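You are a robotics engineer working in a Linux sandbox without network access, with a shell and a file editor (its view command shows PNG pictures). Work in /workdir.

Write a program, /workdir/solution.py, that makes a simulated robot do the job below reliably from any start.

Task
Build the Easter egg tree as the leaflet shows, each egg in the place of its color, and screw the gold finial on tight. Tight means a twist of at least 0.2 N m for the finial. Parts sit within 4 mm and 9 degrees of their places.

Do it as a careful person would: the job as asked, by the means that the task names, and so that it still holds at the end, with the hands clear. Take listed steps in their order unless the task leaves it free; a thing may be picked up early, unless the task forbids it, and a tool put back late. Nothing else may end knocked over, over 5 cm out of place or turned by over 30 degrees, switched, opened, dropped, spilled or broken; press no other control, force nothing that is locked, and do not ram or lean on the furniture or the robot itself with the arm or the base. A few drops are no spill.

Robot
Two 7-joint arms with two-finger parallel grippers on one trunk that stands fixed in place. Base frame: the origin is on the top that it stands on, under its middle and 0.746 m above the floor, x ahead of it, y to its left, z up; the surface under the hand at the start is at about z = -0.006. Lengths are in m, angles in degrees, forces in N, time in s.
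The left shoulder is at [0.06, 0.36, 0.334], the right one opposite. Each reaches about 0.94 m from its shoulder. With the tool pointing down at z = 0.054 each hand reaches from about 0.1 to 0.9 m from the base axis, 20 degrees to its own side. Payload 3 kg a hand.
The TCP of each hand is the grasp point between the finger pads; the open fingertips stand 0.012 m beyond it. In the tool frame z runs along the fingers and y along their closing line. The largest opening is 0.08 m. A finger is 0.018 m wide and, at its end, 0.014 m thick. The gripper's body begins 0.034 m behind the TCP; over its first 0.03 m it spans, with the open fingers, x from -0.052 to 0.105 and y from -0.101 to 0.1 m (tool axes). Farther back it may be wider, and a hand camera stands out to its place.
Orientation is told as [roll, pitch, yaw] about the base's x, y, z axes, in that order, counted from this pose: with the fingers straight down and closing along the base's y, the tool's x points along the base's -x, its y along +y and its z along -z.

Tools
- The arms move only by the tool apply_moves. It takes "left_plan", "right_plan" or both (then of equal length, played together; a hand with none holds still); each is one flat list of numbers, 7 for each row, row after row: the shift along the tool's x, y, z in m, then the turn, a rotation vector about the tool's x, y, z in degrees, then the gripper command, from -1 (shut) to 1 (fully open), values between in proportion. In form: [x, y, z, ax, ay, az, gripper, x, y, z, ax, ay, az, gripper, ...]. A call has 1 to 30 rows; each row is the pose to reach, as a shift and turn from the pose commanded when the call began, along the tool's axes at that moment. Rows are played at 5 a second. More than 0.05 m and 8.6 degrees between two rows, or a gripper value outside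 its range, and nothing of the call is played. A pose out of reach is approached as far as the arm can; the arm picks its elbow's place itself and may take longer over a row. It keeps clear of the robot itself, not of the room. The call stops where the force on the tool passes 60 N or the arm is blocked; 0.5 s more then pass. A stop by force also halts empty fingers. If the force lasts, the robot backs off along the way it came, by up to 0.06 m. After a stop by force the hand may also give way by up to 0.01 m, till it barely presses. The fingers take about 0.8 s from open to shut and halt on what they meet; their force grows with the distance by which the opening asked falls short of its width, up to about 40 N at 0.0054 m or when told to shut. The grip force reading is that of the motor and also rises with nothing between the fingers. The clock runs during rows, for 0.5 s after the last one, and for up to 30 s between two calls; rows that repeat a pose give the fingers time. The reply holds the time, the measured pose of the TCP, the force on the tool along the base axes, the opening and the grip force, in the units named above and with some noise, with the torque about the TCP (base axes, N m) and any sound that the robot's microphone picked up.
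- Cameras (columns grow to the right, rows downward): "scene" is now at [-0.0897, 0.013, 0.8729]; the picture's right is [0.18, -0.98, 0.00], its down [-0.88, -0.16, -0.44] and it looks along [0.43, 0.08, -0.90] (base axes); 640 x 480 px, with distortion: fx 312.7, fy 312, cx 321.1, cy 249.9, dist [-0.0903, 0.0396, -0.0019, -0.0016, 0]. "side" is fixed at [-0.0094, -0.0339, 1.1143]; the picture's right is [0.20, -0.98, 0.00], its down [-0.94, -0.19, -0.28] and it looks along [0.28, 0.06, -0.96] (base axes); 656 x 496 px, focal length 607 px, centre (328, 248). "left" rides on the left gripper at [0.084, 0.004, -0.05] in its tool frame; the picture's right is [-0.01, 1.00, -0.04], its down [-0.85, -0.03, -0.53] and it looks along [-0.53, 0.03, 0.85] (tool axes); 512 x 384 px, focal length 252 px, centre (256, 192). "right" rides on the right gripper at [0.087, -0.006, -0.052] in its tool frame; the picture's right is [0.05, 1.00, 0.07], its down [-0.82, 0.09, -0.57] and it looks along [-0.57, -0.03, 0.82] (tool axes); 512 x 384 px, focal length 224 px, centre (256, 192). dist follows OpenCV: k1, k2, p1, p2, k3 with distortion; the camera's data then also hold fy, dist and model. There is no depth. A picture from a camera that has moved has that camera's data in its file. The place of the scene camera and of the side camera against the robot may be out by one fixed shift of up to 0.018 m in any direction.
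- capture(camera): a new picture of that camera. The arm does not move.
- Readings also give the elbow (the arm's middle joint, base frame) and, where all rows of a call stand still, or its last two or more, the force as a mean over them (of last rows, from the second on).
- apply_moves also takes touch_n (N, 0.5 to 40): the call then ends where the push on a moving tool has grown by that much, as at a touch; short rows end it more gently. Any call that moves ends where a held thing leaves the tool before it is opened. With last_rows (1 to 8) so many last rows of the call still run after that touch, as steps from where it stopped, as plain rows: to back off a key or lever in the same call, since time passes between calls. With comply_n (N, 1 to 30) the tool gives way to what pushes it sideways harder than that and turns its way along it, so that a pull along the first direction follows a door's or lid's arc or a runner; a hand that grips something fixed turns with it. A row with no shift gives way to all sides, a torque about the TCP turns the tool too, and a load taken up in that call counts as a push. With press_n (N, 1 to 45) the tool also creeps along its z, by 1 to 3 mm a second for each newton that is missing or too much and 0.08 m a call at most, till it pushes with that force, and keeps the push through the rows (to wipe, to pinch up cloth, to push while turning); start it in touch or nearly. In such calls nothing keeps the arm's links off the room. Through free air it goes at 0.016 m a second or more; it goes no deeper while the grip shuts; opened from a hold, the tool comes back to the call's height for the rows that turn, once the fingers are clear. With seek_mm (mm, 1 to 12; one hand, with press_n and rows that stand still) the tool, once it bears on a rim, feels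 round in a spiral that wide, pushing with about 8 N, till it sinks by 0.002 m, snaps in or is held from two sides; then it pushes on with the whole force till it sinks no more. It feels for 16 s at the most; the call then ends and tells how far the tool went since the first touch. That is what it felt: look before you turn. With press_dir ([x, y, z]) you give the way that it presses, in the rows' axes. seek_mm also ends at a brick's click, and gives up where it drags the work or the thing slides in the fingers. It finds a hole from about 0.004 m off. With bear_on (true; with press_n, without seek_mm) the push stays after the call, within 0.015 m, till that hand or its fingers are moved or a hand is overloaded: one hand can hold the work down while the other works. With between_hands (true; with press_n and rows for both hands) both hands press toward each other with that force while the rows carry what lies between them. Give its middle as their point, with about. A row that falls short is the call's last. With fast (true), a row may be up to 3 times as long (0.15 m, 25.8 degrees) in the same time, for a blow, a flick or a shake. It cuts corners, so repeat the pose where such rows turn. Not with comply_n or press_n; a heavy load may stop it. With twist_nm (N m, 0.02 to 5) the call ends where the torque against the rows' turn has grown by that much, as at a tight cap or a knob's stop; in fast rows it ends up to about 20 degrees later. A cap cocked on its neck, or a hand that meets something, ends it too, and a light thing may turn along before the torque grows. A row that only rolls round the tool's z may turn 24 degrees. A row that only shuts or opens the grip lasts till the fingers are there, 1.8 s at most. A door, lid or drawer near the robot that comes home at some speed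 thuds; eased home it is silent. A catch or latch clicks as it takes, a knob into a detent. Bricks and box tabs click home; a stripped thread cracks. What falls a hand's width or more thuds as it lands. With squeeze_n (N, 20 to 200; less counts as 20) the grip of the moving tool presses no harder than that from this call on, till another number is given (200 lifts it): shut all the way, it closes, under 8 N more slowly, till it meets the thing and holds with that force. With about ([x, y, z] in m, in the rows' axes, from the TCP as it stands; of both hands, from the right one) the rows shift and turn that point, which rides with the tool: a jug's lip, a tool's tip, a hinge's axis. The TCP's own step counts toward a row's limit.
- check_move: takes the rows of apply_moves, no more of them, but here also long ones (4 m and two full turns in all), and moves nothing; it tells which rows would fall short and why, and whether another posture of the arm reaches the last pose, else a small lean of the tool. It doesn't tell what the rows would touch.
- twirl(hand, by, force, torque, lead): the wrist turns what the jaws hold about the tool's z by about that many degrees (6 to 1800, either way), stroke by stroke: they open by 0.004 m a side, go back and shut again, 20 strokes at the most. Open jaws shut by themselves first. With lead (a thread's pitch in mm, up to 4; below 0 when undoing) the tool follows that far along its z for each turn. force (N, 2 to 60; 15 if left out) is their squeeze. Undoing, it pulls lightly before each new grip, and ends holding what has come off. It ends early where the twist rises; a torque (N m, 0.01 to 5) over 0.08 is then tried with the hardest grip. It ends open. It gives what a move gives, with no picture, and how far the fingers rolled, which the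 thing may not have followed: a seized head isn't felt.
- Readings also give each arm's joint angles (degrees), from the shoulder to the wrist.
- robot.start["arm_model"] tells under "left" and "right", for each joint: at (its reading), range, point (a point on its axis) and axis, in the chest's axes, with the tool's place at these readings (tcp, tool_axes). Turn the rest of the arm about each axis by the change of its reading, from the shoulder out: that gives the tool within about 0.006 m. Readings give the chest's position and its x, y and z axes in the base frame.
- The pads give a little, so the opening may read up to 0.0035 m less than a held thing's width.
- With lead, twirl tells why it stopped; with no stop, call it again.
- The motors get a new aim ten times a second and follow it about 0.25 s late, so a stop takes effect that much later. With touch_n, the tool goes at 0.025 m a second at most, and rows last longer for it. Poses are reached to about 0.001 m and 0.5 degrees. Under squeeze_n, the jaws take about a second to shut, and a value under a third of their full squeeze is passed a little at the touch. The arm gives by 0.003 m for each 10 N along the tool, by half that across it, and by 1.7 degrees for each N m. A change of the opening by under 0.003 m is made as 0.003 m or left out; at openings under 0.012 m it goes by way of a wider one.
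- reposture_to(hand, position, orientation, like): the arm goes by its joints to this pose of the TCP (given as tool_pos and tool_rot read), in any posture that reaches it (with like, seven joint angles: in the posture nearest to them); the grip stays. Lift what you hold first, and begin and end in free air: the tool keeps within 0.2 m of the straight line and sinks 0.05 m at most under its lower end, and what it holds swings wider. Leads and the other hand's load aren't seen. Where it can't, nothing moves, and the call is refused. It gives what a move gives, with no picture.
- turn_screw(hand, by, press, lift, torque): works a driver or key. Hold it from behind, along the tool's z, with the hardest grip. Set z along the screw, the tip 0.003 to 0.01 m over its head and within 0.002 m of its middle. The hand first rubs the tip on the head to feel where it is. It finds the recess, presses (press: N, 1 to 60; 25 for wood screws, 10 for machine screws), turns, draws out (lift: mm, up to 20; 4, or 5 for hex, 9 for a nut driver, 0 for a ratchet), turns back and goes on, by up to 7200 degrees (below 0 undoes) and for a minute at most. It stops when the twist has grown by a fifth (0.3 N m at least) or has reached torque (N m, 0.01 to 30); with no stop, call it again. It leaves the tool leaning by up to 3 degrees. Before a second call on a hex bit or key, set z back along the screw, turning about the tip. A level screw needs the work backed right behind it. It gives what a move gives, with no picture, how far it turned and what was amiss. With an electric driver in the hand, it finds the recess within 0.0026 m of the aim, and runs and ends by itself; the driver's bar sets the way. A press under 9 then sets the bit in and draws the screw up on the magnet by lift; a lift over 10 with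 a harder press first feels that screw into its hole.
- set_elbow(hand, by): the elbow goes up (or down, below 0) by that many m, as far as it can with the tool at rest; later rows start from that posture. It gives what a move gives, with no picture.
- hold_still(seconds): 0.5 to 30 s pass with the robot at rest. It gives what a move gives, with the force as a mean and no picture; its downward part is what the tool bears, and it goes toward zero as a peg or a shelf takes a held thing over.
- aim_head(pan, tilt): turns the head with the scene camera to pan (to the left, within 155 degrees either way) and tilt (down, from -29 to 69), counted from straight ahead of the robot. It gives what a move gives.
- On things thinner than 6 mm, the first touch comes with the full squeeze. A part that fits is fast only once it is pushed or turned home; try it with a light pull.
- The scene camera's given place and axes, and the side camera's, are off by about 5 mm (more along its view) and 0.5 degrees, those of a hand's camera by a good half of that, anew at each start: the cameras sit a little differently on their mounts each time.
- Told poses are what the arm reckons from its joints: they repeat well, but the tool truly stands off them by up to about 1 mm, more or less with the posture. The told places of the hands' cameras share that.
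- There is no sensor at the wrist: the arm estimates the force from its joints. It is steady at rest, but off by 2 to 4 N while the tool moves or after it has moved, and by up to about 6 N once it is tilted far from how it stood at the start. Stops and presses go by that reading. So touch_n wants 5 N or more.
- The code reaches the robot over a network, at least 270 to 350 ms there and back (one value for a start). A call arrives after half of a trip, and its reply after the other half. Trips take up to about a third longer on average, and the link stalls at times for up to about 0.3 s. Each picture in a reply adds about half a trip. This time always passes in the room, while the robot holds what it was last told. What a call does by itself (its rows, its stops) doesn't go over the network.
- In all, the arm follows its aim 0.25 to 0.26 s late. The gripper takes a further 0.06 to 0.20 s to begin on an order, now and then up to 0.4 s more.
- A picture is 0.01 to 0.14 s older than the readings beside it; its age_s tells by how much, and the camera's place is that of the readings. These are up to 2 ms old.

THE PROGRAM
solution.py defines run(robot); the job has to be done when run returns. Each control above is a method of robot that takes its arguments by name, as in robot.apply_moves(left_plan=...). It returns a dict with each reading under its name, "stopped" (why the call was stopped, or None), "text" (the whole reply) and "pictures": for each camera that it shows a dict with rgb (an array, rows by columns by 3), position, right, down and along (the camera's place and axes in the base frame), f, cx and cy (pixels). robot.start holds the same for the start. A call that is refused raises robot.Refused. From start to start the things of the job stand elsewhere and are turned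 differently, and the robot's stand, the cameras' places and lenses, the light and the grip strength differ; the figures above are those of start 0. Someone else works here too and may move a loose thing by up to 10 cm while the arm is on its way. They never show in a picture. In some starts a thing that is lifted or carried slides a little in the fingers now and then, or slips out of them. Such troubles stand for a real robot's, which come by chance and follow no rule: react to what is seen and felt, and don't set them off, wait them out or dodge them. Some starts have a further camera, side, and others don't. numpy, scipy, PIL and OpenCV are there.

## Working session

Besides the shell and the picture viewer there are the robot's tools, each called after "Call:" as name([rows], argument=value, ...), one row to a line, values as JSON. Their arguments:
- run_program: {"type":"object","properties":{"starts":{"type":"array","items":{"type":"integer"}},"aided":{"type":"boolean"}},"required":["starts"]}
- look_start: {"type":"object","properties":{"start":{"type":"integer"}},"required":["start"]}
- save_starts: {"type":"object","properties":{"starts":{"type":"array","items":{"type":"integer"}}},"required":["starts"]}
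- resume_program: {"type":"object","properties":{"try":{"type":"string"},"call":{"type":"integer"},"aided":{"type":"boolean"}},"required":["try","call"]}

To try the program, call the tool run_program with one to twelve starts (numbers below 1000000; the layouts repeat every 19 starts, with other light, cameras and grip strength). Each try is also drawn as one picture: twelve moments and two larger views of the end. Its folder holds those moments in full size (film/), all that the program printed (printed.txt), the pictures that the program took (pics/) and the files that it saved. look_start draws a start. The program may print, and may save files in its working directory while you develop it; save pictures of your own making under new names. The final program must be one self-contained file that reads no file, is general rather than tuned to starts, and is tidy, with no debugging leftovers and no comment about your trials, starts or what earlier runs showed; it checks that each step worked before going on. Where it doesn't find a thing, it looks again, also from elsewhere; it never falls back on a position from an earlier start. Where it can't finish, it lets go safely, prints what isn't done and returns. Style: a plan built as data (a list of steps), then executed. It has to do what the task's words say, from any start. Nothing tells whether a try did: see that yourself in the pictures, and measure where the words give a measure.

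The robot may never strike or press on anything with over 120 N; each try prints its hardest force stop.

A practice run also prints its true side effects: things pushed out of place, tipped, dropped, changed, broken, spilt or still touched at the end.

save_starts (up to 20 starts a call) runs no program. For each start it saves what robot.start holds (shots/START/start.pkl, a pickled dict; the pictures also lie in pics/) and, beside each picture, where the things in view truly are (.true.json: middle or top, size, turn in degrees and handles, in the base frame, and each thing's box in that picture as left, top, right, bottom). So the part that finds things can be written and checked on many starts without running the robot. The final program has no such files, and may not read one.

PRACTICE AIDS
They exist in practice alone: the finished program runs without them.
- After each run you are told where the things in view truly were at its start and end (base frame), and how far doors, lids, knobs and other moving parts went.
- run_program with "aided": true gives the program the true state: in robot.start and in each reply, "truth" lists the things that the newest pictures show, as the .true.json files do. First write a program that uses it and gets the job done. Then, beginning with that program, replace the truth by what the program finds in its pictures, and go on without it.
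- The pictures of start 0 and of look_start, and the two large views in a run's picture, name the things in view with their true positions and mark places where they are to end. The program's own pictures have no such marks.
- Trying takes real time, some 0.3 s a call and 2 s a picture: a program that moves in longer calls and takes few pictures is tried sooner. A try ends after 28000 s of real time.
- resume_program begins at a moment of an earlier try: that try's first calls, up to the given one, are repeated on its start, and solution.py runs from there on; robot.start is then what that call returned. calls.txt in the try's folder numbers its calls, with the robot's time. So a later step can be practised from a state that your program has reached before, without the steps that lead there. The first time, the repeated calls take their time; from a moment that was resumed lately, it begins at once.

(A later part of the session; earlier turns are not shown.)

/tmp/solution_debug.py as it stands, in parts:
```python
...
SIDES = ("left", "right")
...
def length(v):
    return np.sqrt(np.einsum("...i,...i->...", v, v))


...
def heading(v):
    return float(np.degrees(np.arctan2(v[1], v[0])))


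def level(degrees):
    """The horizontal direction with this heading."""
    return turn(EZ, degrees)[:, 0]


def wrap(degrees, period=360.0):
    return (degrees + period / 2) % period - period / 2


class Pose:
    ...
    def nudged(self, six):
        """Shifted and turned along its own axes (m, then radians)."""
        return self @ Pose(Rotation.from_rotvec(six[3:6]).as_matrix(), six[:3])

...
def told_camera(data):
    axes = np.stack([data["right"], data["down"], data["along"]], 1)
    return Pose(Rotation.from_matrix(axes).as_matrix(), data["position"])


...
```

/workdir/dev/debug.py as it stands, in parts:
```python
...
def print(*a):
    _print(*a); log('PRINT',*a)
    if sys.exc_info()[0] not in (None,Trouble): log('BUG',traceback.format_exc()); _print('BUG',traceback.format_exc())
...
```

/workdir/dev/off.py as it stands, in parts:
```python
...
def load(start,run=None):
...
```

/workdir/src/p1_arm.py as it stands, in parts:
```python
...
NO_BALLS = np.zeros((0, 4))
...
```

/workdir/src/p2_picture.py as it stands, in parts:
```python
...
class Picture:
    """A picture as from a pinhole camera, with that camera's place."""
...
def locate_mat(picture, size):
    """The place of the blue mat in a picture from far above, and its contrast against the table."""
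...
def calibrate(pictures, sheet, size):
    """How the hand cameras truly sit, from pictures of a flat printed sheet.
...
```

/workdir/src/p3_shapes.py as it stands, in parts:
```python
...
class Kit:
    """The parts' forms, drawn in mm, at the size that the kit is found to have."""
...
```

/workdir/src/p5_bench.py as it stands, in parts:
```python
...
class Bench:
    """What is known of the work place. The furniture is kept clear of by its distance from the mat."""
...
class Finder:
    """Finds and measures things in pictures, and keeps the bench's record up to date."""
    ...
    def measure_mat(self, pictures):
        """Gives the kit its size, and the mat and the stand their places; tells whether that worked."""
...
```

Call:
run_program(starts=[9,10,11,12,13])

```text
start 9: the program ran to its end; ended at 1341 s after 784 calls; force stops 0; side effects: none; picture: runs/051_start9/film.png
truly, at the start (base frame, m): longest branch middle [0.331, 0.272, 0.027], turned 94.0 degrees; spacer bead middle [0.476, -0.118, 0.019], turned 20.0 degrees; pink peg egg middle [0.372, -0.111, 0.027], turned 87.0 degrees; blue peg egg middle [0.372, -0.2, 0.027], turned -94.0 degrees; long branch middle [0.461, 0.27, 0.027], turned 81.0 degrees; spacer bead middle [0.271, 0.12, 0.019], turned 118.0 degrees; yellow peg egg middle [0.25, -0.179, 0.027], turned -104.0 degrees; green peg egg middle [0.467, -0.374, 0.019], turned -19.0 degrees; short branch middle [0.263, 0.271, 0.027], turned 77.0 degrees; spacer bead middle [0.171, 0.113, 0.011], turned 119.0 degrees; blue peg egg middle [0.349, -0.374, 0.019], turned -94.0 degrees; pink peg egg middle [0.57, -0.251, 0.013], turned 89.0 degrees; shortest branch middle [0.383, 0.277, 0.027], turned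 -77.0 degrees; spacer bead middle [0.258, -0.135, 0.019], turned -130.0 degrees; green peg egg middle [0.417, -0.325, 0.027], turned 49.0 degrees; yellow peg egg middle [0.561, -0.192, 0.013], turned -99.0 degrees
truly, at the end (base frame, m): longest branch middle [0.382, 0.04, 0.061], turned 94.0 degrees; spacer bead middle [0.382, 0.04, 0.075], turned -3.0 degrees; pink peg egg middle [0.373, 0.161, 0.082], turned -49.0 degrees; blue peg egg middle [0.392, -0.081, 0.082], turned -110.0 degrees; long branch middle [0.382, 0.04, 0.098], turned -176.0 degrees; spacer bead middle [0.382, 0.04, 0.111], turned -141.0 degrees; yellow peg egg middle [0.283, 0.033, 0.119], turned 76.0 degrees; green peg egg middle [0.328, 0.037, 0.192], turned 72.0 degrees; short branch middle [0.381, 0.04, 0.134], turned 94.0 degrees; spacer bead middle [0.381, 0.04, 0.184], turned -80.0 degrees; blue peg egg middle [0.377, 0.113, 0.155], turned -154.0 degrees; pink peg egg middle [0.386, -0.033, 0.155], turned -147.0 degrees; shortest branch middle [0.382, 0.04, 0.171], turned 3.0 degrees; spacer bead middle [0.382, 0.04, 0.148], turned -155.0 degrees; green peg egg middle [0.481, 0.047, 0.119], turned -101.0 degrees; yellow peg egg middle [0.436, 0.043, 0.192], turned 101.0 degrees
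The finial takes 0.78 N m after 6.2 turns.
The tree is built and its finial is tight.

start 10: the program ran to its end; ended at 1392 s after 806 calls; force stops 0; side effects: none; picture: runs/051_start10/film.png
truly, at the start (base frame, m): longest branch middle [0.42, 0.244, 0.028], turned 89.0 degrees; spacer bead middle [0.231, 0.216, 0.013], turned 146.0 degrees; pink peg egg middle [0.383, -0.329, 0.028], turned -18.0 degrees; blue peg egg middle [0.518, -0.32, 0.02], turned 126.0 degrees; long branch middle [0.521, 0.219, 0.028], turned -102.0 degrees; spacer bead middle [0.148, -0.058, 0.013], turned 150.0 degrees; yellow peg egg middle [0.545, -0.099, 0.018], turned 93.0 degrees; green peg egg middle [0.47, -0.405, 0.02], turned -25.0 degrees; short branch middle [0.359, 0.245, 0.028], turned -90.0 degrees; spacer bead middle [0.486, -0.228, 0.02], turned -165.0 degrees; blue peg egg middle [0.343, -0.229, 0.028], turned -119.0 degrees; pink peg egg middle [0.333, -0.147, 0.028], turned -55.0 degrees; shortest branch middle [0.462, 0.236, 0.028], turned -95.0 degrees; spacer bead middle [0.215, 0.158, 0.013], turned 89.0 degrees; green peg egg middle [0.242, -0.005, 0.028], turned -17.0 degrees; yellow peg egg middle [0.306, -0.394, 0.02], turned 133.0 degrees
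truly, at the end (base frame, m): longest branch middle [0.416, 0.014, 0.061], turned 81.0 degrees; spacer bead middle [0.416, 0.014, 0.109], turned 170.0 degrees; pink peg egg middle [0.435, 0.13, 0.081], turned -119.0 degrees; blue peg egg middle [0.426, 0.084, 0.151], turned -129.0 degrees; long branch middle [0.416, 0.014, 0.096], turned -8.0 degrees; spacer bead middle [0.416, 0.013, 0.144], turned -128.0 degrees; yellow peg egg middle [0.467, 0.006, 0.186], turned -138.0 degrees; green peg egg middle [0.511, 0.0, 0.116], turned -26.0 degrees; short branch middle [0.416, 0.014, 0.131], turned -98.0 degrees; spacer bead middle [0.416, 0.014, 0.074], turned -59.0 degrees; blue peg egg middle [0.397, -0.101, 0.081], turned -165.0 degrees; pink peg egg middle [0.407, -0.056, 0.151], turned -43.0 degrees; shortest branch middle [0.416, 0.014, 0.166], turned 171.0 degrees; spacer bead middle [0.416, 0.014, 0.179], turned 158.0 degrees; green peg egg middle [0.365, 0.021, 0.186], turned 12.0 degrees; yellow peg egg middle [0.322, 0.027, 0.116], turned -92.0 degrees
The finial takes 1.28 N m after 6.3 turns.
The green egg is hard to make out in the hand.
The tree is built and its finial is tight.

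start 11: the program ran to its end; ended at 1357 s after 807 calls; force stops 0; side effects: none; picture: runs/051_start11/film.png
truly, at the start (base frame, m): longest branch middle [0.311, 0.296, 0.019], turned 92.0 degrees; spacer bead middle [0.388, -0.275, 0.012], turned -147.0 degrees; pink peg egg middle [0.187, 0.123, 0.019], turned -145.0 degrees; blue peg egg middle [0.171, 0.225, 0.019], turned -123.0 degrees; long branch middle [0.439, 0.297, 0.019], turned 99.0 degrees; spacer bead middle [0.094, -0.026, 0.004], turned -109.0 degrees; yellow peg egg middle [0.456, 0.037, 0.019], turned -51.0 degrees; green peg egg middle [0.524, -0.255, 0.006], turned -139.0 degrees; short branch middle [0.254, 0.313, 0.019], turned 86.0 degrees; spacer bead middle [0.263, 0.164, 0.012], turned -130.0 degrees; blue peg egg middle [0.374, -0.349, 0.012], turned 179.0 degrees; pink peg egg middle [0.359, -0.08, 0.019], turned -73.0 degrees; shortest branch middle [0.373, 0.292, 0.019], turned 105.0 degrees; spacer bead middle [0.309, -0.144, 0.012], turned 71.0 degrees; green peg egg middle [0.369, -0.195, 0.019], turned 74.0 degrees; yellow peg egg middle [0.289, -0.343, 0.012], turned -22.0 degrees
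truly, at the end (base frame, m): longest branch middle [0.354, 0.07, 0.053], turned 91.0 degrees; spacer bead middle [0.354, 0.07, 0.136], turned 27.0 degrees; pink peg egg middle [0.355, -0.001, 0.143], turned 95.0 degrees; blue peg egg middle [0.353, 0.141, 0.143], turned 28.0 degrees; long branch middle [0.354, 0.07, 0.088], turned 1.0 degrees; spacer bead middle [0.354, 0.07, 0.171], turned 66.0 degrees; yellow peg egg middle [0.258, 0.068, 0.108], turned -126.0 degrees; green peg egg middle [0.302, 0.071, 0.178], turned 35.0 degrees; short branch middle [0.354, 0.07, 0.123], turned 91.0 degrees; spacer bead middle [0.354, 0.07, 0.101], turned -87.0 degrees; blue peg egg middle [0.357, -0.047, 0.073], turned -91.0 degrees; pink peg egg middle [0.352, 0.187, 0.073], turned -104.0 degrees; shortest branch middle [0.354, 0.07, 0.158], turned -1.0 degrees; spacer bead middle [0.354, 0.07, 0.066], turned 13.0 degrees; green peg egg middle [0.45, 0.073, 0.108], turned -16.0 degrees; yellow peg egg middle [0.406, 0.07, 0.178], turned -98.0 degrees
The finial takes 0.77 N m after 4.9 turns.
The tree is built and its finial is tight.

start 12: the program ran to its end; ended at 1138 s after 706 calls; force stops 0; side effects: none; picture: runs/051_start12/film.png
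truly, at the start (base frame, m): longest branch middle [0.349, 0.253, 0.027], turned 87.0 degrees; spacer bead middle [0.146, -0.053, 0.012], turned -130.0 degrees; pink peg egg middle [0.289, -0.394, 0.02], turned 172.0 degrees; blue peg egg middle [0.305, -0.189, 0.027], turned 164.0 degrees; long branch middle [0.461, 0.24, 0.027], turned -81.0 degrees; spacer bead middle [0.188, -0.165, 0.02], turned 112.0 degrees; yellow peg egg middle [0.261, -0.054, 0.027], turned -92.0 degrees; green peg egg middle [0.326, -0.09, 0.027], turned -96.0 degrees; short branch middle [0.268, 0.258, 0.027], turned 107.0 degrees; spacer bead middle [0.481, -0.147, 0.02], turned -136.0 degrees; blue peg egg middle [0.418, -0.39, 0.02], turned -125.0 degrees; pink peg egg middle [0.367, -0.253, 0.027], turned 67.0 degrees; shortest branch middle [0.393, 0.251, 0.027], turned 90.0 degrees; spacer bead middle [0.375, -0.343, 0.02], turned 108.0 degrees; green peg egg middle [0.214, 0.281, 0.027], turned 173.0 degrees; yellow peg egg middle [0.45, -0.241, 0.027], turned 32.0 degrees
truly, at the end (base frame, m): longest branch middle [0.363, 0.022, 0.061], turned 88.0 degrees; spacer bead middle [0.363, 0.022, 0.18], turned 82.0 degrees; pink peg egg middle [0.368, 0.14, 0.081], turned -38.0 degrees; blue peg egg middle [0.366, 0.093, 0.152], turned -1.0 degrees; long branch middle [0.363, 0.022, 0.096], turned 178.0 degrees; spacer bead middle [0.363, 0.023, 0.109], turned -56.0 degrees; yellow peg egg middle [0.416, 0.02, 0.187], turned -2.0 degrees; green peg egg middle [0.311, 0.023, 0.187], turned -66.0 degrees; short branch middle [0.364, 0.022, 0.131], turned 88.0 degrees; spacer bead middle [0.363, 0.022, 0.074], turned -131.0 degrees; blue peg egg middle [0.358, -0.095, 0.081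], turned 130.0 degrees; pink peg egg middle [0.361, -0.049, 0.152], turned 7.0 degrees; shortest branch middle [0.363, 0.022, 0.167], turned 178.0 degrees; spacer bead middle [0.363, 0.022, 0.144], turned 3.0 degrees; green peg egg middle [0.459, 0.018, 0.117], turned 172.0 degrees; yellow peg egg middle [0.266, 0.026, 0.117], turned -178.0 degrees
The finial takes 0.87 N m after 5.8 turns.
The tree is built and its finial is tight.

start 13: the program ran to its end; ended at 1214 s after 736 calls; force stops 0; side effects: none; picture: runs/051_start13/film.png
truly, at the start (base frame, m): longest branch middle [0.347, 0.275, 0.027], turned 93.0 degrees; spacer bead middle [0.365, -0.072, 0.019], turned 14.0 degrees; pink peg egg middle [0.55, -0.352, 0.019], turned 111.0 degrees; blue peg egg middle [0.515, -0.015, 0.027], turned 139.0 degrees; long branch middle [0.462, 0.291, 0.027], turned 103.0 degrees; spacer bead middle [0.193, -0.093, 0.011], turned 27.0 degrees; yellow peg egg middle [0.36, -0.236, 0.027], turned 64.0 degrees; green peg egg middle [0.229, -0.155, 0.027], turned 152.0 degrees; short branch middle [0.279, 0.284, 0.027], turned 99.0 degrees; spacer bead middle [0.168, 0.162, 0.011], turned -103.0 degrees; blue peg egg middle [0.51, -0.293, 0.027], turned 104.0 degrees; pink peg egg middle [0.498, -0.362, 0.019], turned 100.0 degrees; shortest branch middle [0.404, 0.29, 0.027], turned 89.0 degrees; spacer bead middle [0.195, 0.227, 0.019], turned 3.0 degrees; green peg egg middle [0.383, -0.32, 0.027], turned 90.0 degrees; yellow peg egg middle [0.521, -0.143, 0.027], turned -5.0 degrees
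truly, at the end (base frame, m): longest branch middle [0.387, 0.05, 0.061], turned 96.0 degrees; spacer bead middle [0.387, 0.05, 0.075], turned -124.0 degrees; pink peg egg middle [0.375, 0.171, 0.082], turned -68.0 degrees; blue peg egg middle [0.381, 0.123, 0.155], turned 80.0 degrees; long branch middle [0.387, 0.05, 0.098], turned 6.0 degrees; spacer bead middle [0.387, 0.05, 0.184], turned 15.0 degrees; yellow peg egg middle [0.287, 0.041, 0.119], turned -117.0 degrees; green peg egg middle [0.333, 0.048, 0.192], turned -75.0 degrees; short branch middle [0.387, 0.05, 0.134], turned 94.0 degrees; spacer bead middle [0.387, 0.05, 0.147], turned 74.0 degrees; blue peg egg middle [0.399, -0.071, 0.082], turned 13.0 degrees; pink peg egg middle [0.393, -0.023, 0.155], turned -6.0 degrees; shortest branch middle [0.387, 0.05, 0.17], turned 3.0 degrees; spacer bead middle [0.387, 0.05, 0.111], turned -117.0 degrees; green peg egg middle [0.486, 0.06, 0.119], turned 134.0 degrees; yellow peg egg middle [0.441, 0.052, 0.192], turned 144.0 degrees
The finial takes 1.03 N m after 5.7 turns.
The tree is built and its finial is tight.
```

View /workdir/runs/051_start10/film.png

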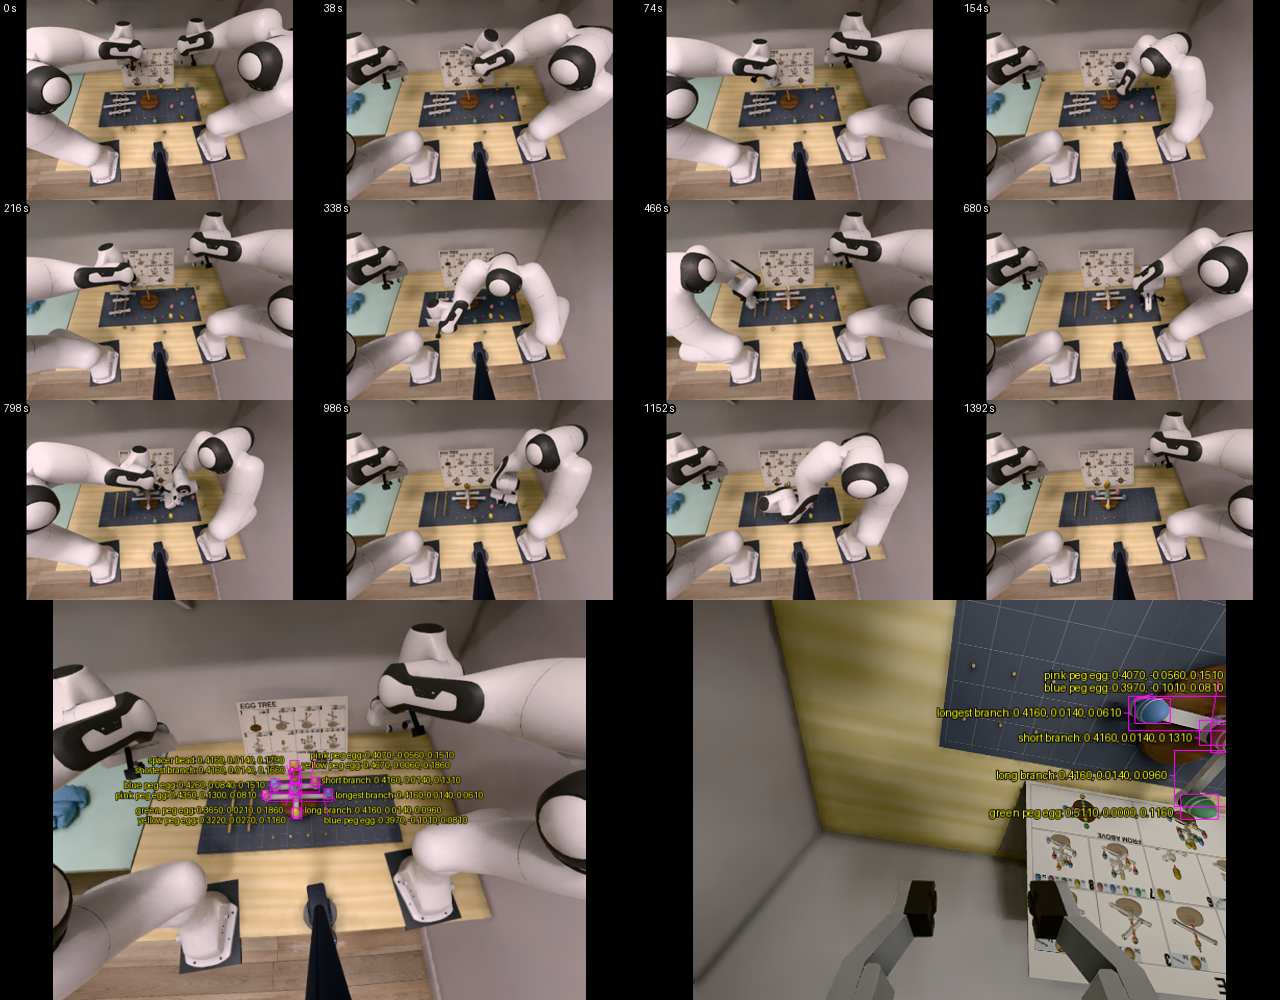

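```bash
cd /workdir && ls runs/051_start10 runs/051_start10/film; ls runs/051_start10/pics | head -30 | tr '\n' ' '; ls runs/051_start10/pics | tail -8 | tr '\n' ' '; tail -5 runs/051_start10/calls.txt | cut -c1-250
```

```text
runs/051_start10:
calls.txt
film
film.png
pics
printed.txt
solution.py

runs/051_start10/film:
00_0s.png
01_38s.png
02_74s.png
03_154s.png
04_216s.png
05_338s.png
06_466s.png
07_680s.png
08_798s.png
09_986s.png
10_1152s.png
11_1392s.png
000_left.json 000_left.png 000_right.json 000_right.png 000_scene.json 000_scene.png 000_side.json 000_side.png 001_scene.json 001_scene.png 005_right.json 005_right.png 007_right.json 007_right.png 010_right.json 010_right.png 012_right.json 012_right.png 014_right.json 014_right.png 017_right.json 017_right.png 021_right.json 021_right.png 025_right.json 025_right.png 028_right.json 028_right.png 030_right.json 030_right.png 859_right.json 859_right.png 862_right.json 862_right.png 864_right.json 864_right.png 866_right.json 866_right.png 802 1382.0 s reposture_to
803 1382.4 s capture
804 1385.5 s reposture_to
805 1386.0 s capture
806 1391.8 s reposture_to
```

```bash
cd /workdir && cat > dev/chk.py <<'E'
"""montage: leaflet close-up and last tree picture of each run"""
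import sys,glob,json,numpy as np,cv2
cols=[]
for run in sys.argv[1:]:
    P=sorted(glob.glob('runs/%s/pics/*_[lr]*.png'%run),key=lambda p:int(p.split('/')[-1].split('_')[0]))
    hand=[p for p in P if not p.split('/')[-1].startswith('000')]
    def upright(p):
        im=cv2.imread(p); d=json.load(open(p[:-4]+'.json'))
        return cv2.rotate(im,cv2.ROTATE_180) if d['down'][2]>0 else im
    a=[upright(p) for p in (hand[8],hand[-1])]
    a=np.vstack([cv2.resize(x,(400,300),interpolation=cv2.INTER_AREA) for x in a]); cv2.putText(a,run,(4,16),0,0.55,(0,0,255),2); cols.append(a)
cv2.imwrite('/tmp/a.png',np.hstack(cols))
E
python -m dev.chk 051_start9 051_start10 051_start11 051_start12 051_start13
```

```text
(no output)
```

View /tmp/a.png

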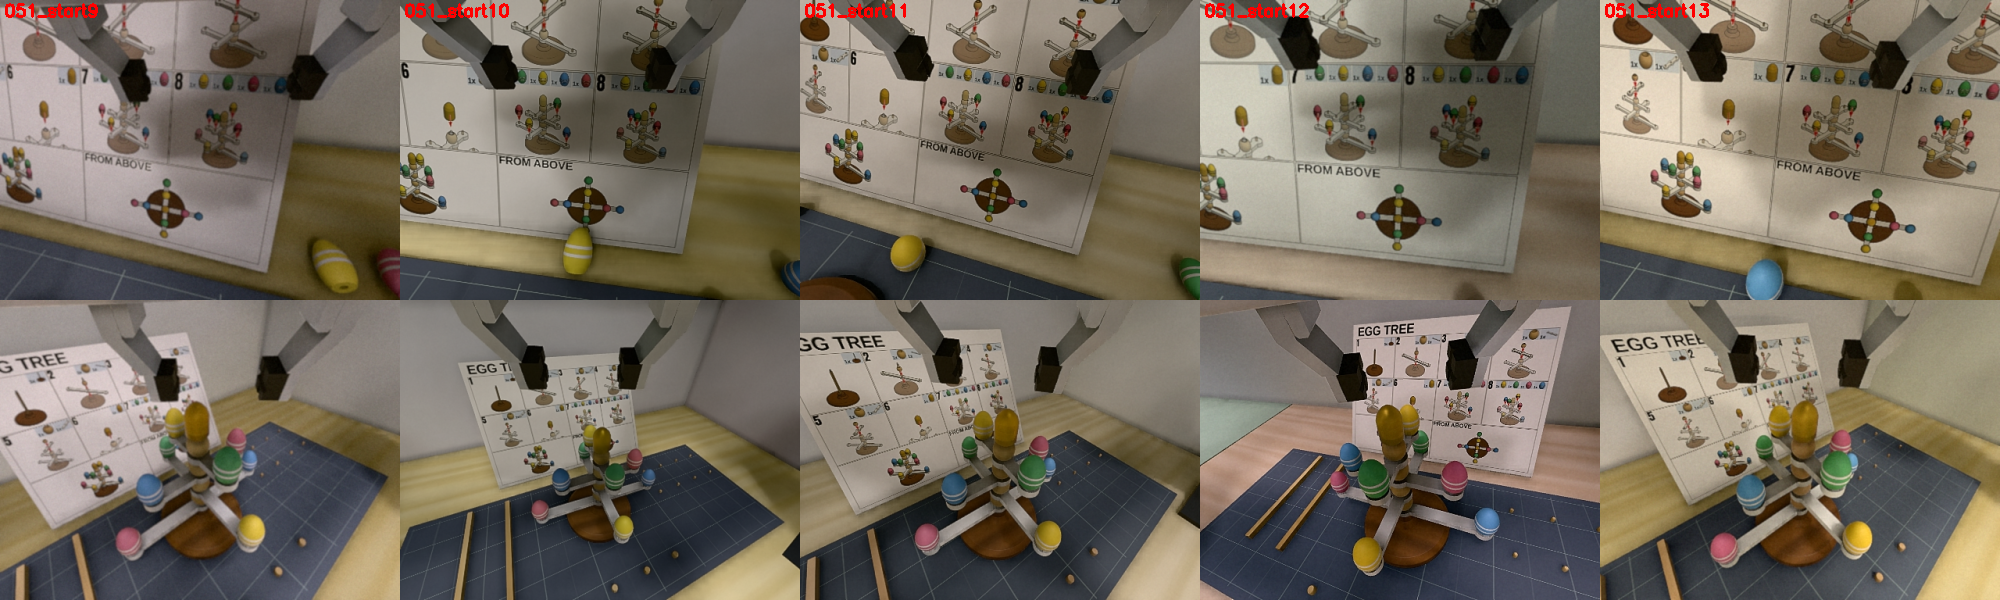

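Call:
run_program(starts=[14,15,16,17,18])

```text
start 14: the program ran to its end; ended at 1226 s after 726 calls; force stops 0; side effects: none; picture: runs/052_start14/film.png
truly, at the start (base frame, m): longest branch middle [0.34, 0.218, 0.028], turned 96.0 degrees; spacer bead middle [0.176, -0.106, 0.012], turned 125.0 degrees; pink peg egg middle [0.52, -0.287, 0.028], turned -66.0 degrees; blue peg egg middle [0.275, 0.063, 0.028], turned -119.0 degrees; long branch middle [0.449, 0.212, 0.028], turned 84.0 degrees; spacer bead middle [0.523, -0.099, 0.02], turned 70.0 degrees; yellow peg egg middle [0.343, -0.202, 0.028], turned 15.0 degrees; green peg egg middle [0.466, -0.416, 0.02], turned 0.0 degrees; short branch middle [0.28, 0.222, 0.028], turned 106.0 degrees; spacer bead middle [0.167, 0.077, 0.012], turned 11.0 degrees; blue peg egg middle [0.554, -0.412, 0.02], turned 25.0 degrees; pink peg egg middle [0.631, -0.336, 0.013], turned 141.0 degrees; shortest branch middle [0.398, 0.225, 0.028], turned 83.0 degrees; spacer bead middle [0.206, -0.237, 0.012], turned 40.0 degrees; green peg egg middle [0.432, -0.259, 0.028], turned -125.0 degrees; yellow peg egg middle [0.526, -0.234, 0.028], turned 122.0 degrees
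truly, at the end (base frame, m): longest branch middle [0.4, -0.011, 0.062], turned 96.0 degrees; spacer bead middle [0.401, -0.011, 0.148], turned 50.0 degrees; pink peg egg middle [0.386, 0.108, 0.083], turned 174.0 degrees; blue peg egg middle [0.393, 0.061, 0.155], turned -165.0 degrees; long branch middle [0.401, -0.011, 0.098], turned -174.0 degrees; spacer bead middle [0.401, -0.012, 0.075], turned 102.0 degrees; yellow peg egg middle [0.454, -0.005, 0.192], turned -120.0 degrees; green peg egg middle [0.347, -0.017, 0.192], turned 105.0 degrees; short branch middle [0.401, -0.011, 0.134], turned 96.0 degrees; spacer bead middle [0.401, -0.011, 0.112], turned -126.0 degrees; blue peg egg middle [0.414, -0.132, 0.083], turned -110.0 degrees; pink peg egg middle [0.409, -0.083, 0.155], turned 146.0 degrees; shortest branch middle [0.401, -0.011, 0.171], turned -173.0 degrees; spacer bead middle [0.401, -0.011, 0.184], turned -159.0 degrees; green peg egg middle [0.5, 0.0, 0.119], turned -126.0 degrees; yellow peg egg middle [0.302, -0.022, 0.119], turned 32.0 degrees
The finial takes 0.78 N m after 6.3 turns.
The tree is built and its finial is tight.

start 15: the program ran to its end; ended at 1515 s after 868 calls; force stops 0; side effects: none; picture: runs/052_start15/film.png
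truly, at the start (base frame, m): longest branch middle [0.31, 0.294, 0.022], turned 93.0 degrees; spacer bead middle [0.173, 0.279, 0.015], turned -173.0 degrees; pink peg egg middle [0.554, -0.243, 0.008], turned -87.0 degrees; blue peg egg middle [0.331, -0.048, 0.022], turned 136.0 degrees; long branch middle [0.445, 0.299, 0.022], turned 97.0 degrees; spacer bead middle [0.12, -0.15, 0.007], turned 175.0 degrees; yellow peg egg middle [0.302, -0.101, 0.022], turned -13.0 degrees; green peg egg middle [0.58, -0.27, 0.008], turned 63.0 degrees; short branch middle [0.26, 0.288, 0.022], turned 95.0 degrees; spacer bead middle [0.491, -0.1, 0.015], turned -109.0 degrees; blue peg egg middle [0.427, -0.337, 0.015], turned -165.0 degrees; pink peg egg middle [0.379, -0.203, 0.022], turned -19.0 degrees; shortest branch middle [0.368, 0.299, 0.022], turned 83.0 degrees; spacer bead middle [0.15, -0.085, 0.007], turned -29.0 degrees; green peg egg middle [0.279, 0.009, 0.022], turned -103.0 degrees; yellow peg egg middle [0.351, -0.351, 0.015], turned -67.0 degrees
truly, at the end (base frame, m): longest branch middle [0.369, 0.067, 0.056], turned 96.0 degrees; spacer bead middle [0.37, 0.068, 0.175], turned 84.0 degrees; pink peg egg middle [0.379, -0.003, 0.147], turned -11.0 degrees; blue peg egg middle [0.383, -0.05, 0.076], turned -89.0 degrees; long branch middle [0.37, 0.068, 0.091], turned 6.0 degrees; spacer bead middle [0.37, 0.068, 0.139], turned 39.0 degrees; yellow peg egg middle [0.422, 0.075, 0.182], turned 138.0 degrees; green peg egg middle [0.318, 0.062, 0.182], turned -169.0 degrees; short branch middle [0.37, 0.068, 0.126], turned 97.0 degrees; spacer bead middle [0.37, 0.067, 0.069], turned -98.0 degrees; blue peg egg middle [0.361, 0.138, 0.147],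 turned -119.0 degrees; pink peg egg middle [0.357, 0.184, 0.076], turned -78.0 degrees; shortest branch middle [0.37, 0.068, 0.162], turned 7.0 degrees; spacer bead middle [0.37, 0.068, 0.104], turned 135.0 degrees; green peg egg middle [0.466, 0.078, 0.112], turned -81.0 degrees; yellow peg egg middle [0.274, 0.056, 0.112], turned 7.0 degrees
The finial takes 0.88 N m after 5.7 turns.
To set the green egg on the long branch: the green egg is not where it was.
The tree is built and its finial is tight.

start 16: the program ran to its end; ended at 1327 s after 771 calls; force stops 0; side effects: none; picture: runs/052_start16/film.png
truly, at the start (base frame, m): longest branch middle [0.37, 0.221, 0.027], turned -96.0 degrees; spacer bead middle [0.173, -0.026, 0.013], turned 26.0 degrees; pink peg egg middle [0.505, 0.027, 0.027], turned -101.0 degrees; blue peg egg middle [0.322, -0.37, 0.027], turned 133.0 degrees; long branch middle [0.479, 0.229, 0.027], turned 95.0 degrees; spacer bead middle [0.317, -0.186, 0.02], turned -139.0 degrees; yellow peg egg middle [0.195, -0.182, 0.027], turned 79.0 degrees; green peg egg middle [0.371, -0.4, 0.027], turned -50.0 degrees; short branch middle [0.296, 0.234, 0.027], turned 76.0 degrees; spacer bead middle [0.333, -0.316, 0.02], turned 7.0 degrees; blue peg egg middle [0.36, -0.44, 0.02], turned 6.0 degrees; pink peg egg middle [0.545, -0.306, 0.013], turned 94.0 degrees; shortest branch middle [0.415, 0.209, 0.027], turned 81.0 degrees; spacer bead middle [0.131, -0.131, 0.012], turned 71.0 degrees; green peg egg middle [0.239, -0.149, 0.027], turned -95.0 degrees; yellow peg egg middle [0.534, -0.406, 0.013], turned -76.0 degrees
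truly, at the end (base frame, m): longest branch middle [0.382, -0.021, 0.063], turned -98.0 degrees; spacer bead middle [0.382, -0.022, 0.151], turned 178.0 degrees; pink peg egg middle [0.398, 0.102, 0.084], turned 170.0 degrees; blue peg egg middle [0.393, 0.052, 0.159], turned 177.0 degrees; long branch middle [0.382, -0.022, 0.1], turned -8.0 degrees; spacer bead middle [0.382, -0.022, 0.076], turned -28.0 degrees; yellow peg egg middle [0.281, -0.008, 0.122], turned -71.0 degrees; green peg egg middle [0.483, -0.036, 0.122], turned -95.0 degrees; short branch middle [0.382, -0.022, 0.137], turned 82.0 degrees; spacer bead middle [0.382, -0.022, 0.114], turned -117.0 degrees; blue peg egg middle [0.366, -0.144, 0.084], turned 20.0 degrees; pink peg egg middle [0.372, -0.096, 0.159], turned 176.0 degrees; shortest branch middle [0.382, -0.022, 0.174], turned -8.0 degrees; spacer bead middle [0.382, -0.022, 0.188], turned -108.0 degrees; green peg egg middle [0.327, -0.015, 0.196], turned -50.0 degrees; yellow peg egg middle [0.436, -0.03, 0.196], turned 41.0 degrees
To clear the ground round the stand: the fingers did not close on the finial.
The finial takes 0.48 N m after 5.9 turns.
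The tree is built and its finial is tight.

start 17: the program ran to its end; ended at 1164 s after 728 calls; force stops 0; side effects: none; picture: runs/052_start17/film.png
truly, at the start (base frame, m): longest branch middle [0.39, 0.215, 0.02], turned 73.0 degrees; spacer bead middle [0.166, 0.209, 0.005], turned -171.0 degrees; pink peg egg middle [0.398, -0.441, 0.013], turned 95.0 degrees; blue peg egg middle [0.297, -0.431, 0.013], turned 106.0 degrees; long branch middle [0.522, 0.204, 0.02], turned 74.0 degrees; spacer bead middle [0.175, 0.028, 0.005], turned 175.0 degrees; yellow peg egg middle [0.32, -0.246, 0.02], turned -36.0 degrees; green peg egg middle [0.334, -0.317, 0.02], turned -130.0 degrees; short branch middle [0.321, 0.229, 0.02], turned -92.0 degrees; spacer bead middle [0.399, -0.205, 0.013], turned -11.0 degrees; blue peg egg middle [0.494, -0.453, 0.013], turned 53.0 degrees; pink peg egg middle [0.49, -0.2, 0.02], turned 43.0 degrees; shortest branch middle [0.443, 0.21, 0.02], turned 85.0 degrees; spacer bead middle [0.137, 0.112, 0.006], turned -102.0 degrees; green peg egg middle [0.231, -0.036, 0.02], turned -118.0 degrees; yellow peg egg middle [0.379, -0.328, 0.02], turned 163.0 degrees
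truly, at the end (base frame, m): longest branch middle [0.398, -0.025, 0.055], turned 84.0 degrees; spacer bead middle [0.399, -0.025, 0.142], turned 104.0 degrees; pink peg egg middle [0.412, 0.096, 0.076], turned 155.0 degrees; blue peg egg middle [0.406, 0.049, 0.15], turned 47.0 degrees; long branch middle [0.399, -0.025, 0.092], turned -6.0 degrees; spacer bead middle [0.398, -0.025, 0.069], turned -80.0 degrees; yellow peg egg middle [0.452, -0.034, 0.187], turned 160.0 degrees; green peg egg middle [0.344, -0.016, 0.187], turned -115.0 degrees; short branch middle [0.398, -0.025, 0.129], turned -96.0 degrees; spacer bead middle [0.398, -0.025, 0.105], turned -95.0 degrees; blue peg egg middle [0.384, -0.147, 0.076], turned -82.0 degrees; pink peg egg middle [0.392, -0.098, 0.15], turned 148.0 degrees; shortest branch middle [0.398, -0.025, 0.165], turned 170.0 degrees; spacer bead middle [0.398, -0.025, 0.179], turned -104.0 degrees; green peg egg middle [0.498, -0.035, 0.113], turned 123.0 degrees; yellow peg egg middle [0.299, -0.014, 0.113], turned -48.0 degrees
The finial takes 0.80 N m after 5.9 turns.
To set the yellow egg on the long branch: the yellow egg is not where it was.
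The tree is built and its finial is tight.

start 18: the program ran to its end; ended at 1682 s after 901 calls; force stops 0; side effects: none; picture: runs/052_start18/film.png
truly, at the start (base frame, m): longest branch middle [0.338, 0.284, 0.023], turned 84.0 degrees; spacer bead middle [0.147, 0.208, 0.008], turned -166.0 degrees; pink peg egg middle [0.187, -0.144, 0.023], turned 29.0 degrees; blue peg egg middle [0.276, -0.364, 0.015], turned 37.0 degrees; long branch middle [0.46, 0.277, 0.023], turned 78.0 degrees; spacer bead middle [0.441, -0.045, 0.015], turned -135.0 degrees; yellow peg egg middle [0.421, -0.246, 0.023], turned -121.0 degrees; green peg egg middle [0.271, -0.082, 0.023], turned -117.0 degrees; short branch middle [0.254, 0.289, 0.019], turned 57.0 degrees; spacer bead middle [0.142, 0.08, 0.008], turned 145.0 degrees; blue peg egg middle [0.273, -0.221, 0.023], turned 115.0 degrees; pink peg egg middle [0.365, -0.161, 0.023], turned 107.0 degrees; shortest branch middle [0.381, 0.285, 0.023], turned -99.0 degrees; spacer bead middle [0.125, 0.019, 0.008], turned -80.0 degrees; green peg egg middle [0.268, -0.286, 0.023], turned -95.0 degrees; yellow peg egg middle [0.45, -0.385, 0.009], turned -157.0 degrees
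truly, at the end (base frame, m): longest branch middle [0.347, 0.04, 0.057], turned 96.0 degrees; spacer bead middle [0.347, 0.04, 0.141], turned 34.0 degrees; pink peg egg middle [0.336, 0.158, 0.077], turned 90.0 degrees; blue peg egg middle [0.342, 0.112, 0.149], turned 142.0 degrees; long branch middle [0.347, 0.04, 0.093], turned 6.0 degrees; spacer bead middle [0.347, 0.04, 0.07], turned 17.0 degrees; yellow peg egg middle [0.25, 0.029, 0.113], turned 105.0 degrees; green peg egg middle [0.294, 0.035, 0.185], turned -162.0 degrees; short branch middle [0.347, 0.04, 0.128], turned 94.0 degrees; spacer bead middle [0.347, 0.04, 0.177], turned -43.0 degrees; blue peg egg middle [0.358, -0.078, 0.077], turned 6.0 degrees; pink peg egg middle [0.352, -0.031, 0.149], turned 138.0 degrees; shortest branch middle [0.347, 0.04, 0.164], turned -175.0 degrees; spacer bead middle [0.347, 0.04, 0.106], turned 109.0 degrees; green peg egg middle [0.445, 0.05, 0.113], turned -154.0 degrees; yellow peg egg middle [0.4, 0.045, 0.185], turned 49.0 degrees
To screw the finial on tight: the tree is not where it was.
To screw the finial on tight: the finial is not where it was.
To screw the finial on tight: the fingers did not close on the finial.
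The finial takes 1.00 N m after 5.5 turns.
The tree is built and its finial is tight.
```

Call:
save_starts(starts=[9,10,11,12,13,14,15,16,17,18])

```text
shots/9: start.pkl, pics/000_scene.true.json, pics/000_right.true.json, pics/000_left.true.json, pics/000_side.true.json
shots/10: start.pkl, pics/000_scene.true.json, pics/000_right.true.json, pics/000_left.true.json, pics/000_side.true.json
shots/11: start.pkl, pics/000_scene.true.json, pics/000_right.true.json, pics/000_left.true.json, pics/000_side.true.json
shots/12: start.pkl, pics/000_scene.true.json, pics/000_right.true.json, pics/000_left.true.json, pics/000_side.true.json
shots/13: start.pkl, pics/000_scene.true.json, pics/000_right.true.json, pics/000_left.true.json, pics/000_side.true.json
shots/14: start.pkl, pics/000_scene.true.json, pics/000_right.true.json, pics/000_left.true.json, pics/000_side.true.json
shots/15: start.pkl, pics/000_scene.true.json, pics/000_right.true.json, pics/000_left.true.json, pics/000_side.true.json
shots/16: start.pkl, pics/000_scene.true.json, pics/000_right.true.json, pics/000_left.true.json, pics/000_side.true.json
shots/17: start.pkl, pics/000_scene.true.json, pics/000_right.true.json, pics/000_left.true.json, pics/000_side.true.json
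shots/18: start.pkl, pics/000_scene.true.json, pics/000_right.true.json, pics/000_left.true.json, pics/000_side.true.json
```

```bash
cd /workdir && python -m dev.chk 052_start14 052_start15 052_start16 052_start17 052_start18; cp solution.py /workdir/dev/solution_v052.py; for s in 9 10 11 12 13 14 15 16 17 18; do python - $s <<'E'
import sys,glob,json
s=sys.argv[1]; seen={}
for f in glob.glob('/workdir/shots/%s/pics/*.true.json'%s):
    d=json.load(open(f)); d=d if isinstance(d,list) else d.get('things',d)
    for u in d:
        if not any(k in u['name'] for k in ('egg','bead','branch')) or 'stand' in u['name']: seen[u['name']]=(u.get('centre'),u.get('yaw'))
print(s,seen)
E
done
```

```text
9 {}
10 {}
11 {}
12 {}
13 {}
14 {}
15 {}
16 {}
17 {}
18 {}
```

View /tmp/a.png

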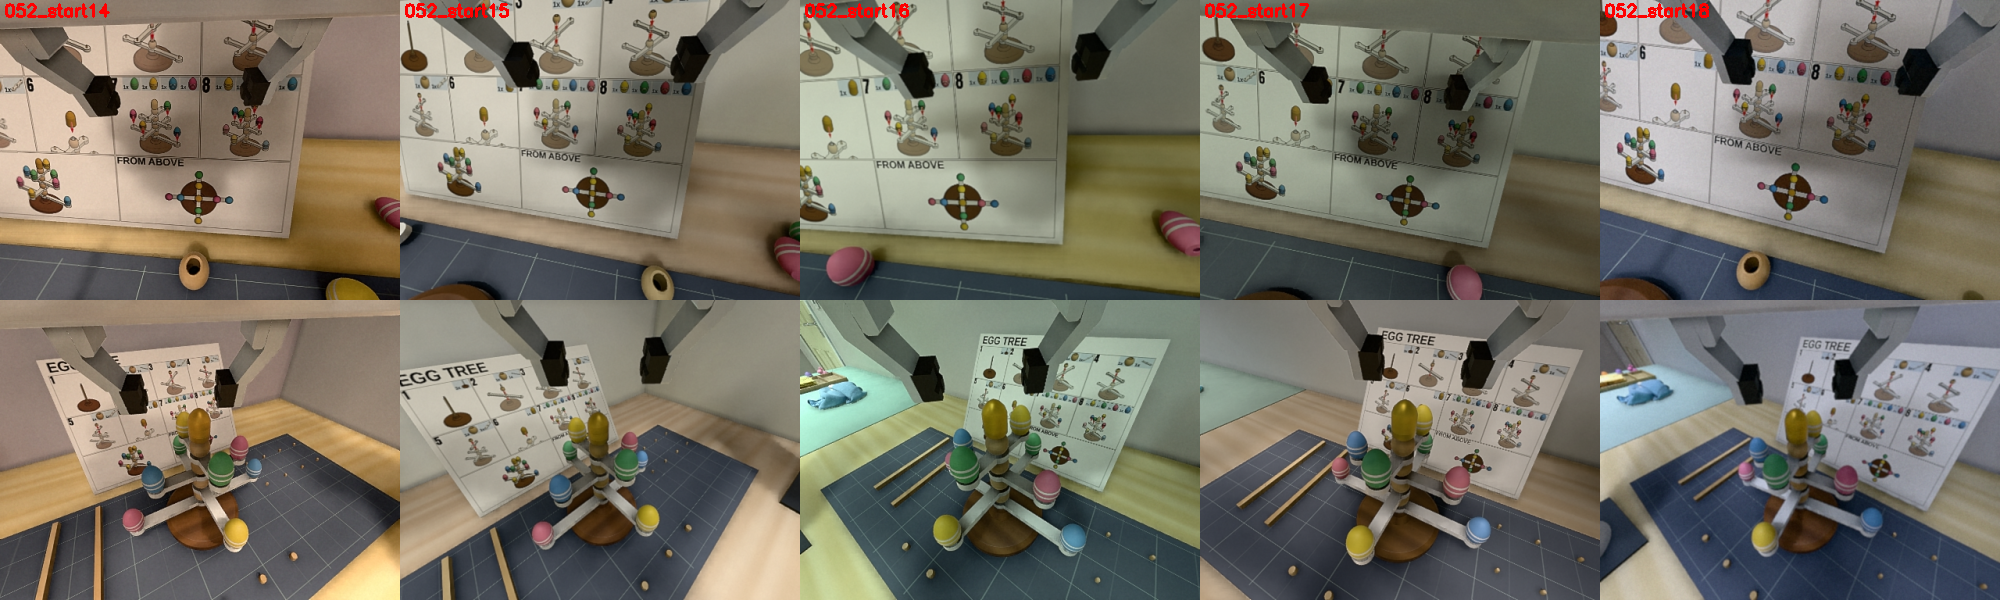

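```bash
cd /workdir
cat shots/1[0-8]/pics/*.true.json | grep -o '"name": "[^"]*"' | sort | uniq -c | tr '\n' ' '; cat > dev/meas.py <<'E'
from dev.st import *
import json
def pics(run,lo,hi):
    out=[]
    for f in sorted(glob.glob('/workdir/runs/%s/pics/*.json'%run)):
        n,cam=os.path.basename(f)[:-5].split('_')
        if cam in SIDES and lo<=int(n)<hi:
            d=json.load(open(f)); d['rgb']=cv2.imread(f[:-5]+'.png')[...,::-1]; out.append(Picture(d,told_camera(d),cam))
    return out
END={ # true end places of the outer eggs (pink, blue | green, yellow) and the inner ones (blue, pink | yellow, green), and of the post
 '051_start9':[(373,161),(392,-81),(481,47),(283,33),(377,113),(386,-33),(436,43),(328,37),(382,40)],
 '051_start10':[(435,130),(397,-101),(511,0),(322,27),(426,84),(407,-56),(467,6),(365,21),(416,14)],
 '051_start11':[(352,187),(357,-47),(450,73),(258,68),(353,141),(355,-1),(406,70),(302,71),(354,70)],
 '051_start12':[(368,140),(358,-95),(459,18),(266,26),(366,93),(361,-49),(416,20),(311,23),(363,22)],
 '051_start13':[(375,171),(399,-71),(486,60),(287,41),(381,123),(393,-23),(441,52),(333,48),(387,50)],
 '052_start14':[(386,108),(414,-132),(500,0),(302,-22),(393,61),(409,-83),(454,-5),(347,-17),(401,-11)],
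 '052_start15':[(357,184),(383,-50),(466,78),(274,56),(361,138),(379,-3),(422,75),(318,62),(370,68)],
 '052_start16':[(398,102),(366,-144),(483,-36),(281,-8),(393,52),(372,-96),(436,-30),(327,-15),(382,-22)],
 '052_start17':[(412,96),(384,-147),(498,-35),(299,-14),(406,49),(392,-98),(452,-34),(344,-16),(398,-25)],
 '052_start18':[(336,158),(358,-78),(445,50),(250,29),(342,112),(352,-31),(400,45),(294,35),(347,40)]}
if __name__=='__main__':
  for run in list(END)[int(sys.argv[1]):int(sys.argv[2])]:
    d=json.load(open('/workdir/runs/%s/pics/001_scene.json'%run)); d['rgb']=cv2.imread('/workdir/runs/%s/pics/001_scene.png'%run)[...,::-1]
    kit=Kit(0.96); mat,_=locate_mat(Picture(d,told_camera(d),'scene'),np.array(Kit.MAT[:2])*kit.mm)
    bench=Bench(kit,mat); P=pics(run,2,200)[:25]
    c,_,bench.sheet=calibrate(P,bench.sheet,bench.SHEET)
    for p in P: p.pose=p.pose.nudged(c[p.name])
    Finder(bench,NO_BALLS).measure_mat(P); yaw=heading(bench.mat.x); E=np.array(END[run],float)
    want=[E[8]+s*r*bench.kit.scale*level(yaw+a)[:2] for r,a in zip(Kit.PEG_RADII,(90,0,90,0)) for s in (1,-1)]
    off=[round(wrap(heading(E[2*k]-E[2*k+1])-yaw,90),1) for k in range(4)]
    print(run,'mat yaw %.1f'%yaw,'post moved %.1f mm'%length(E[8]-1000*bench.stand.pose.p[:2]),'branch deg',off,'worst egg %.1f mm'%length(E[:8]-want).max(),flush=True)
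E
(OMP_NUM_THREADS=1 python -m dev.meas 0 5 > /tmp/a1.txt 2>&1 &  OMP_NUM_THREADS=1 python -m dev.meas 5 10 > /tmp/a2.txt 2>&1; wait); echo; cat /tmp/a1.txt /tmp/a2.txt
```

```text
     72 "name": "blue peg egg"      72 "name": "green peg egg"      36 "name": "long branch"      36 "name": "longest branch"      72 "name": "pink peg egg"      36 "name": "short branch"      36 "name": "shortest branch"     144 "name": "spacer bead"      72 "name": "yellow peg egg" 
051_start9 mat yaw 4.4 post moved 1.1 mm branch deg [0.0, -0.4, -0.9, -1.3] worst egg 1.7 mm
051_start10 mat yaw -6.6 post moved 3.3 mm branch deg [-2.8, -1.6, -1.2, -1.8] worst egg 5.8 mm
051_start11 mat yaw 1.8 post moved 3.2 mm branch deg [-0.6, -0.3, -1.0, -2.4] worst egg 2.6 mm
051_start12 mat yaw -0.4 post moved 3.5 mm branch deg [-2.0, -2.0, -1.6, -1.2] worst egg 4.3 mm
051_start13 mat yaw 6.1 post moved 0.7 mm branch deg [-0.5, -0.7, -1.4, -4.0] worst egg 3.8 mm
052_start14 mat yaw 6.5 post moved 1.3 mm branch deg [0.2, -0.1, -0.1, -0.1] worst egg 1.7 mm
052_start15 mat yaw 5.3 post moved 0.6 mm branch deg [1.1, 1.3, 2.0, 1.9] worst egg 3.1 mm
052_start16 mat yaw -4.7 post moved 2.6 mm branch deg [-2.7, -3.2, -3.4, -3.1] worst egg 6.0 mm
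052_start17 mat yaw -5.0 post moved 1.7 mm branch deg [-1.6, -1.0, -0.4, -4.5] worst egg 4.3 mm
052_start18 mat yaw -6.0 post moved 10.7 mm branch deg [11.4, 12.2, 10.0, 11.4] worst egg 23.5 mm
```

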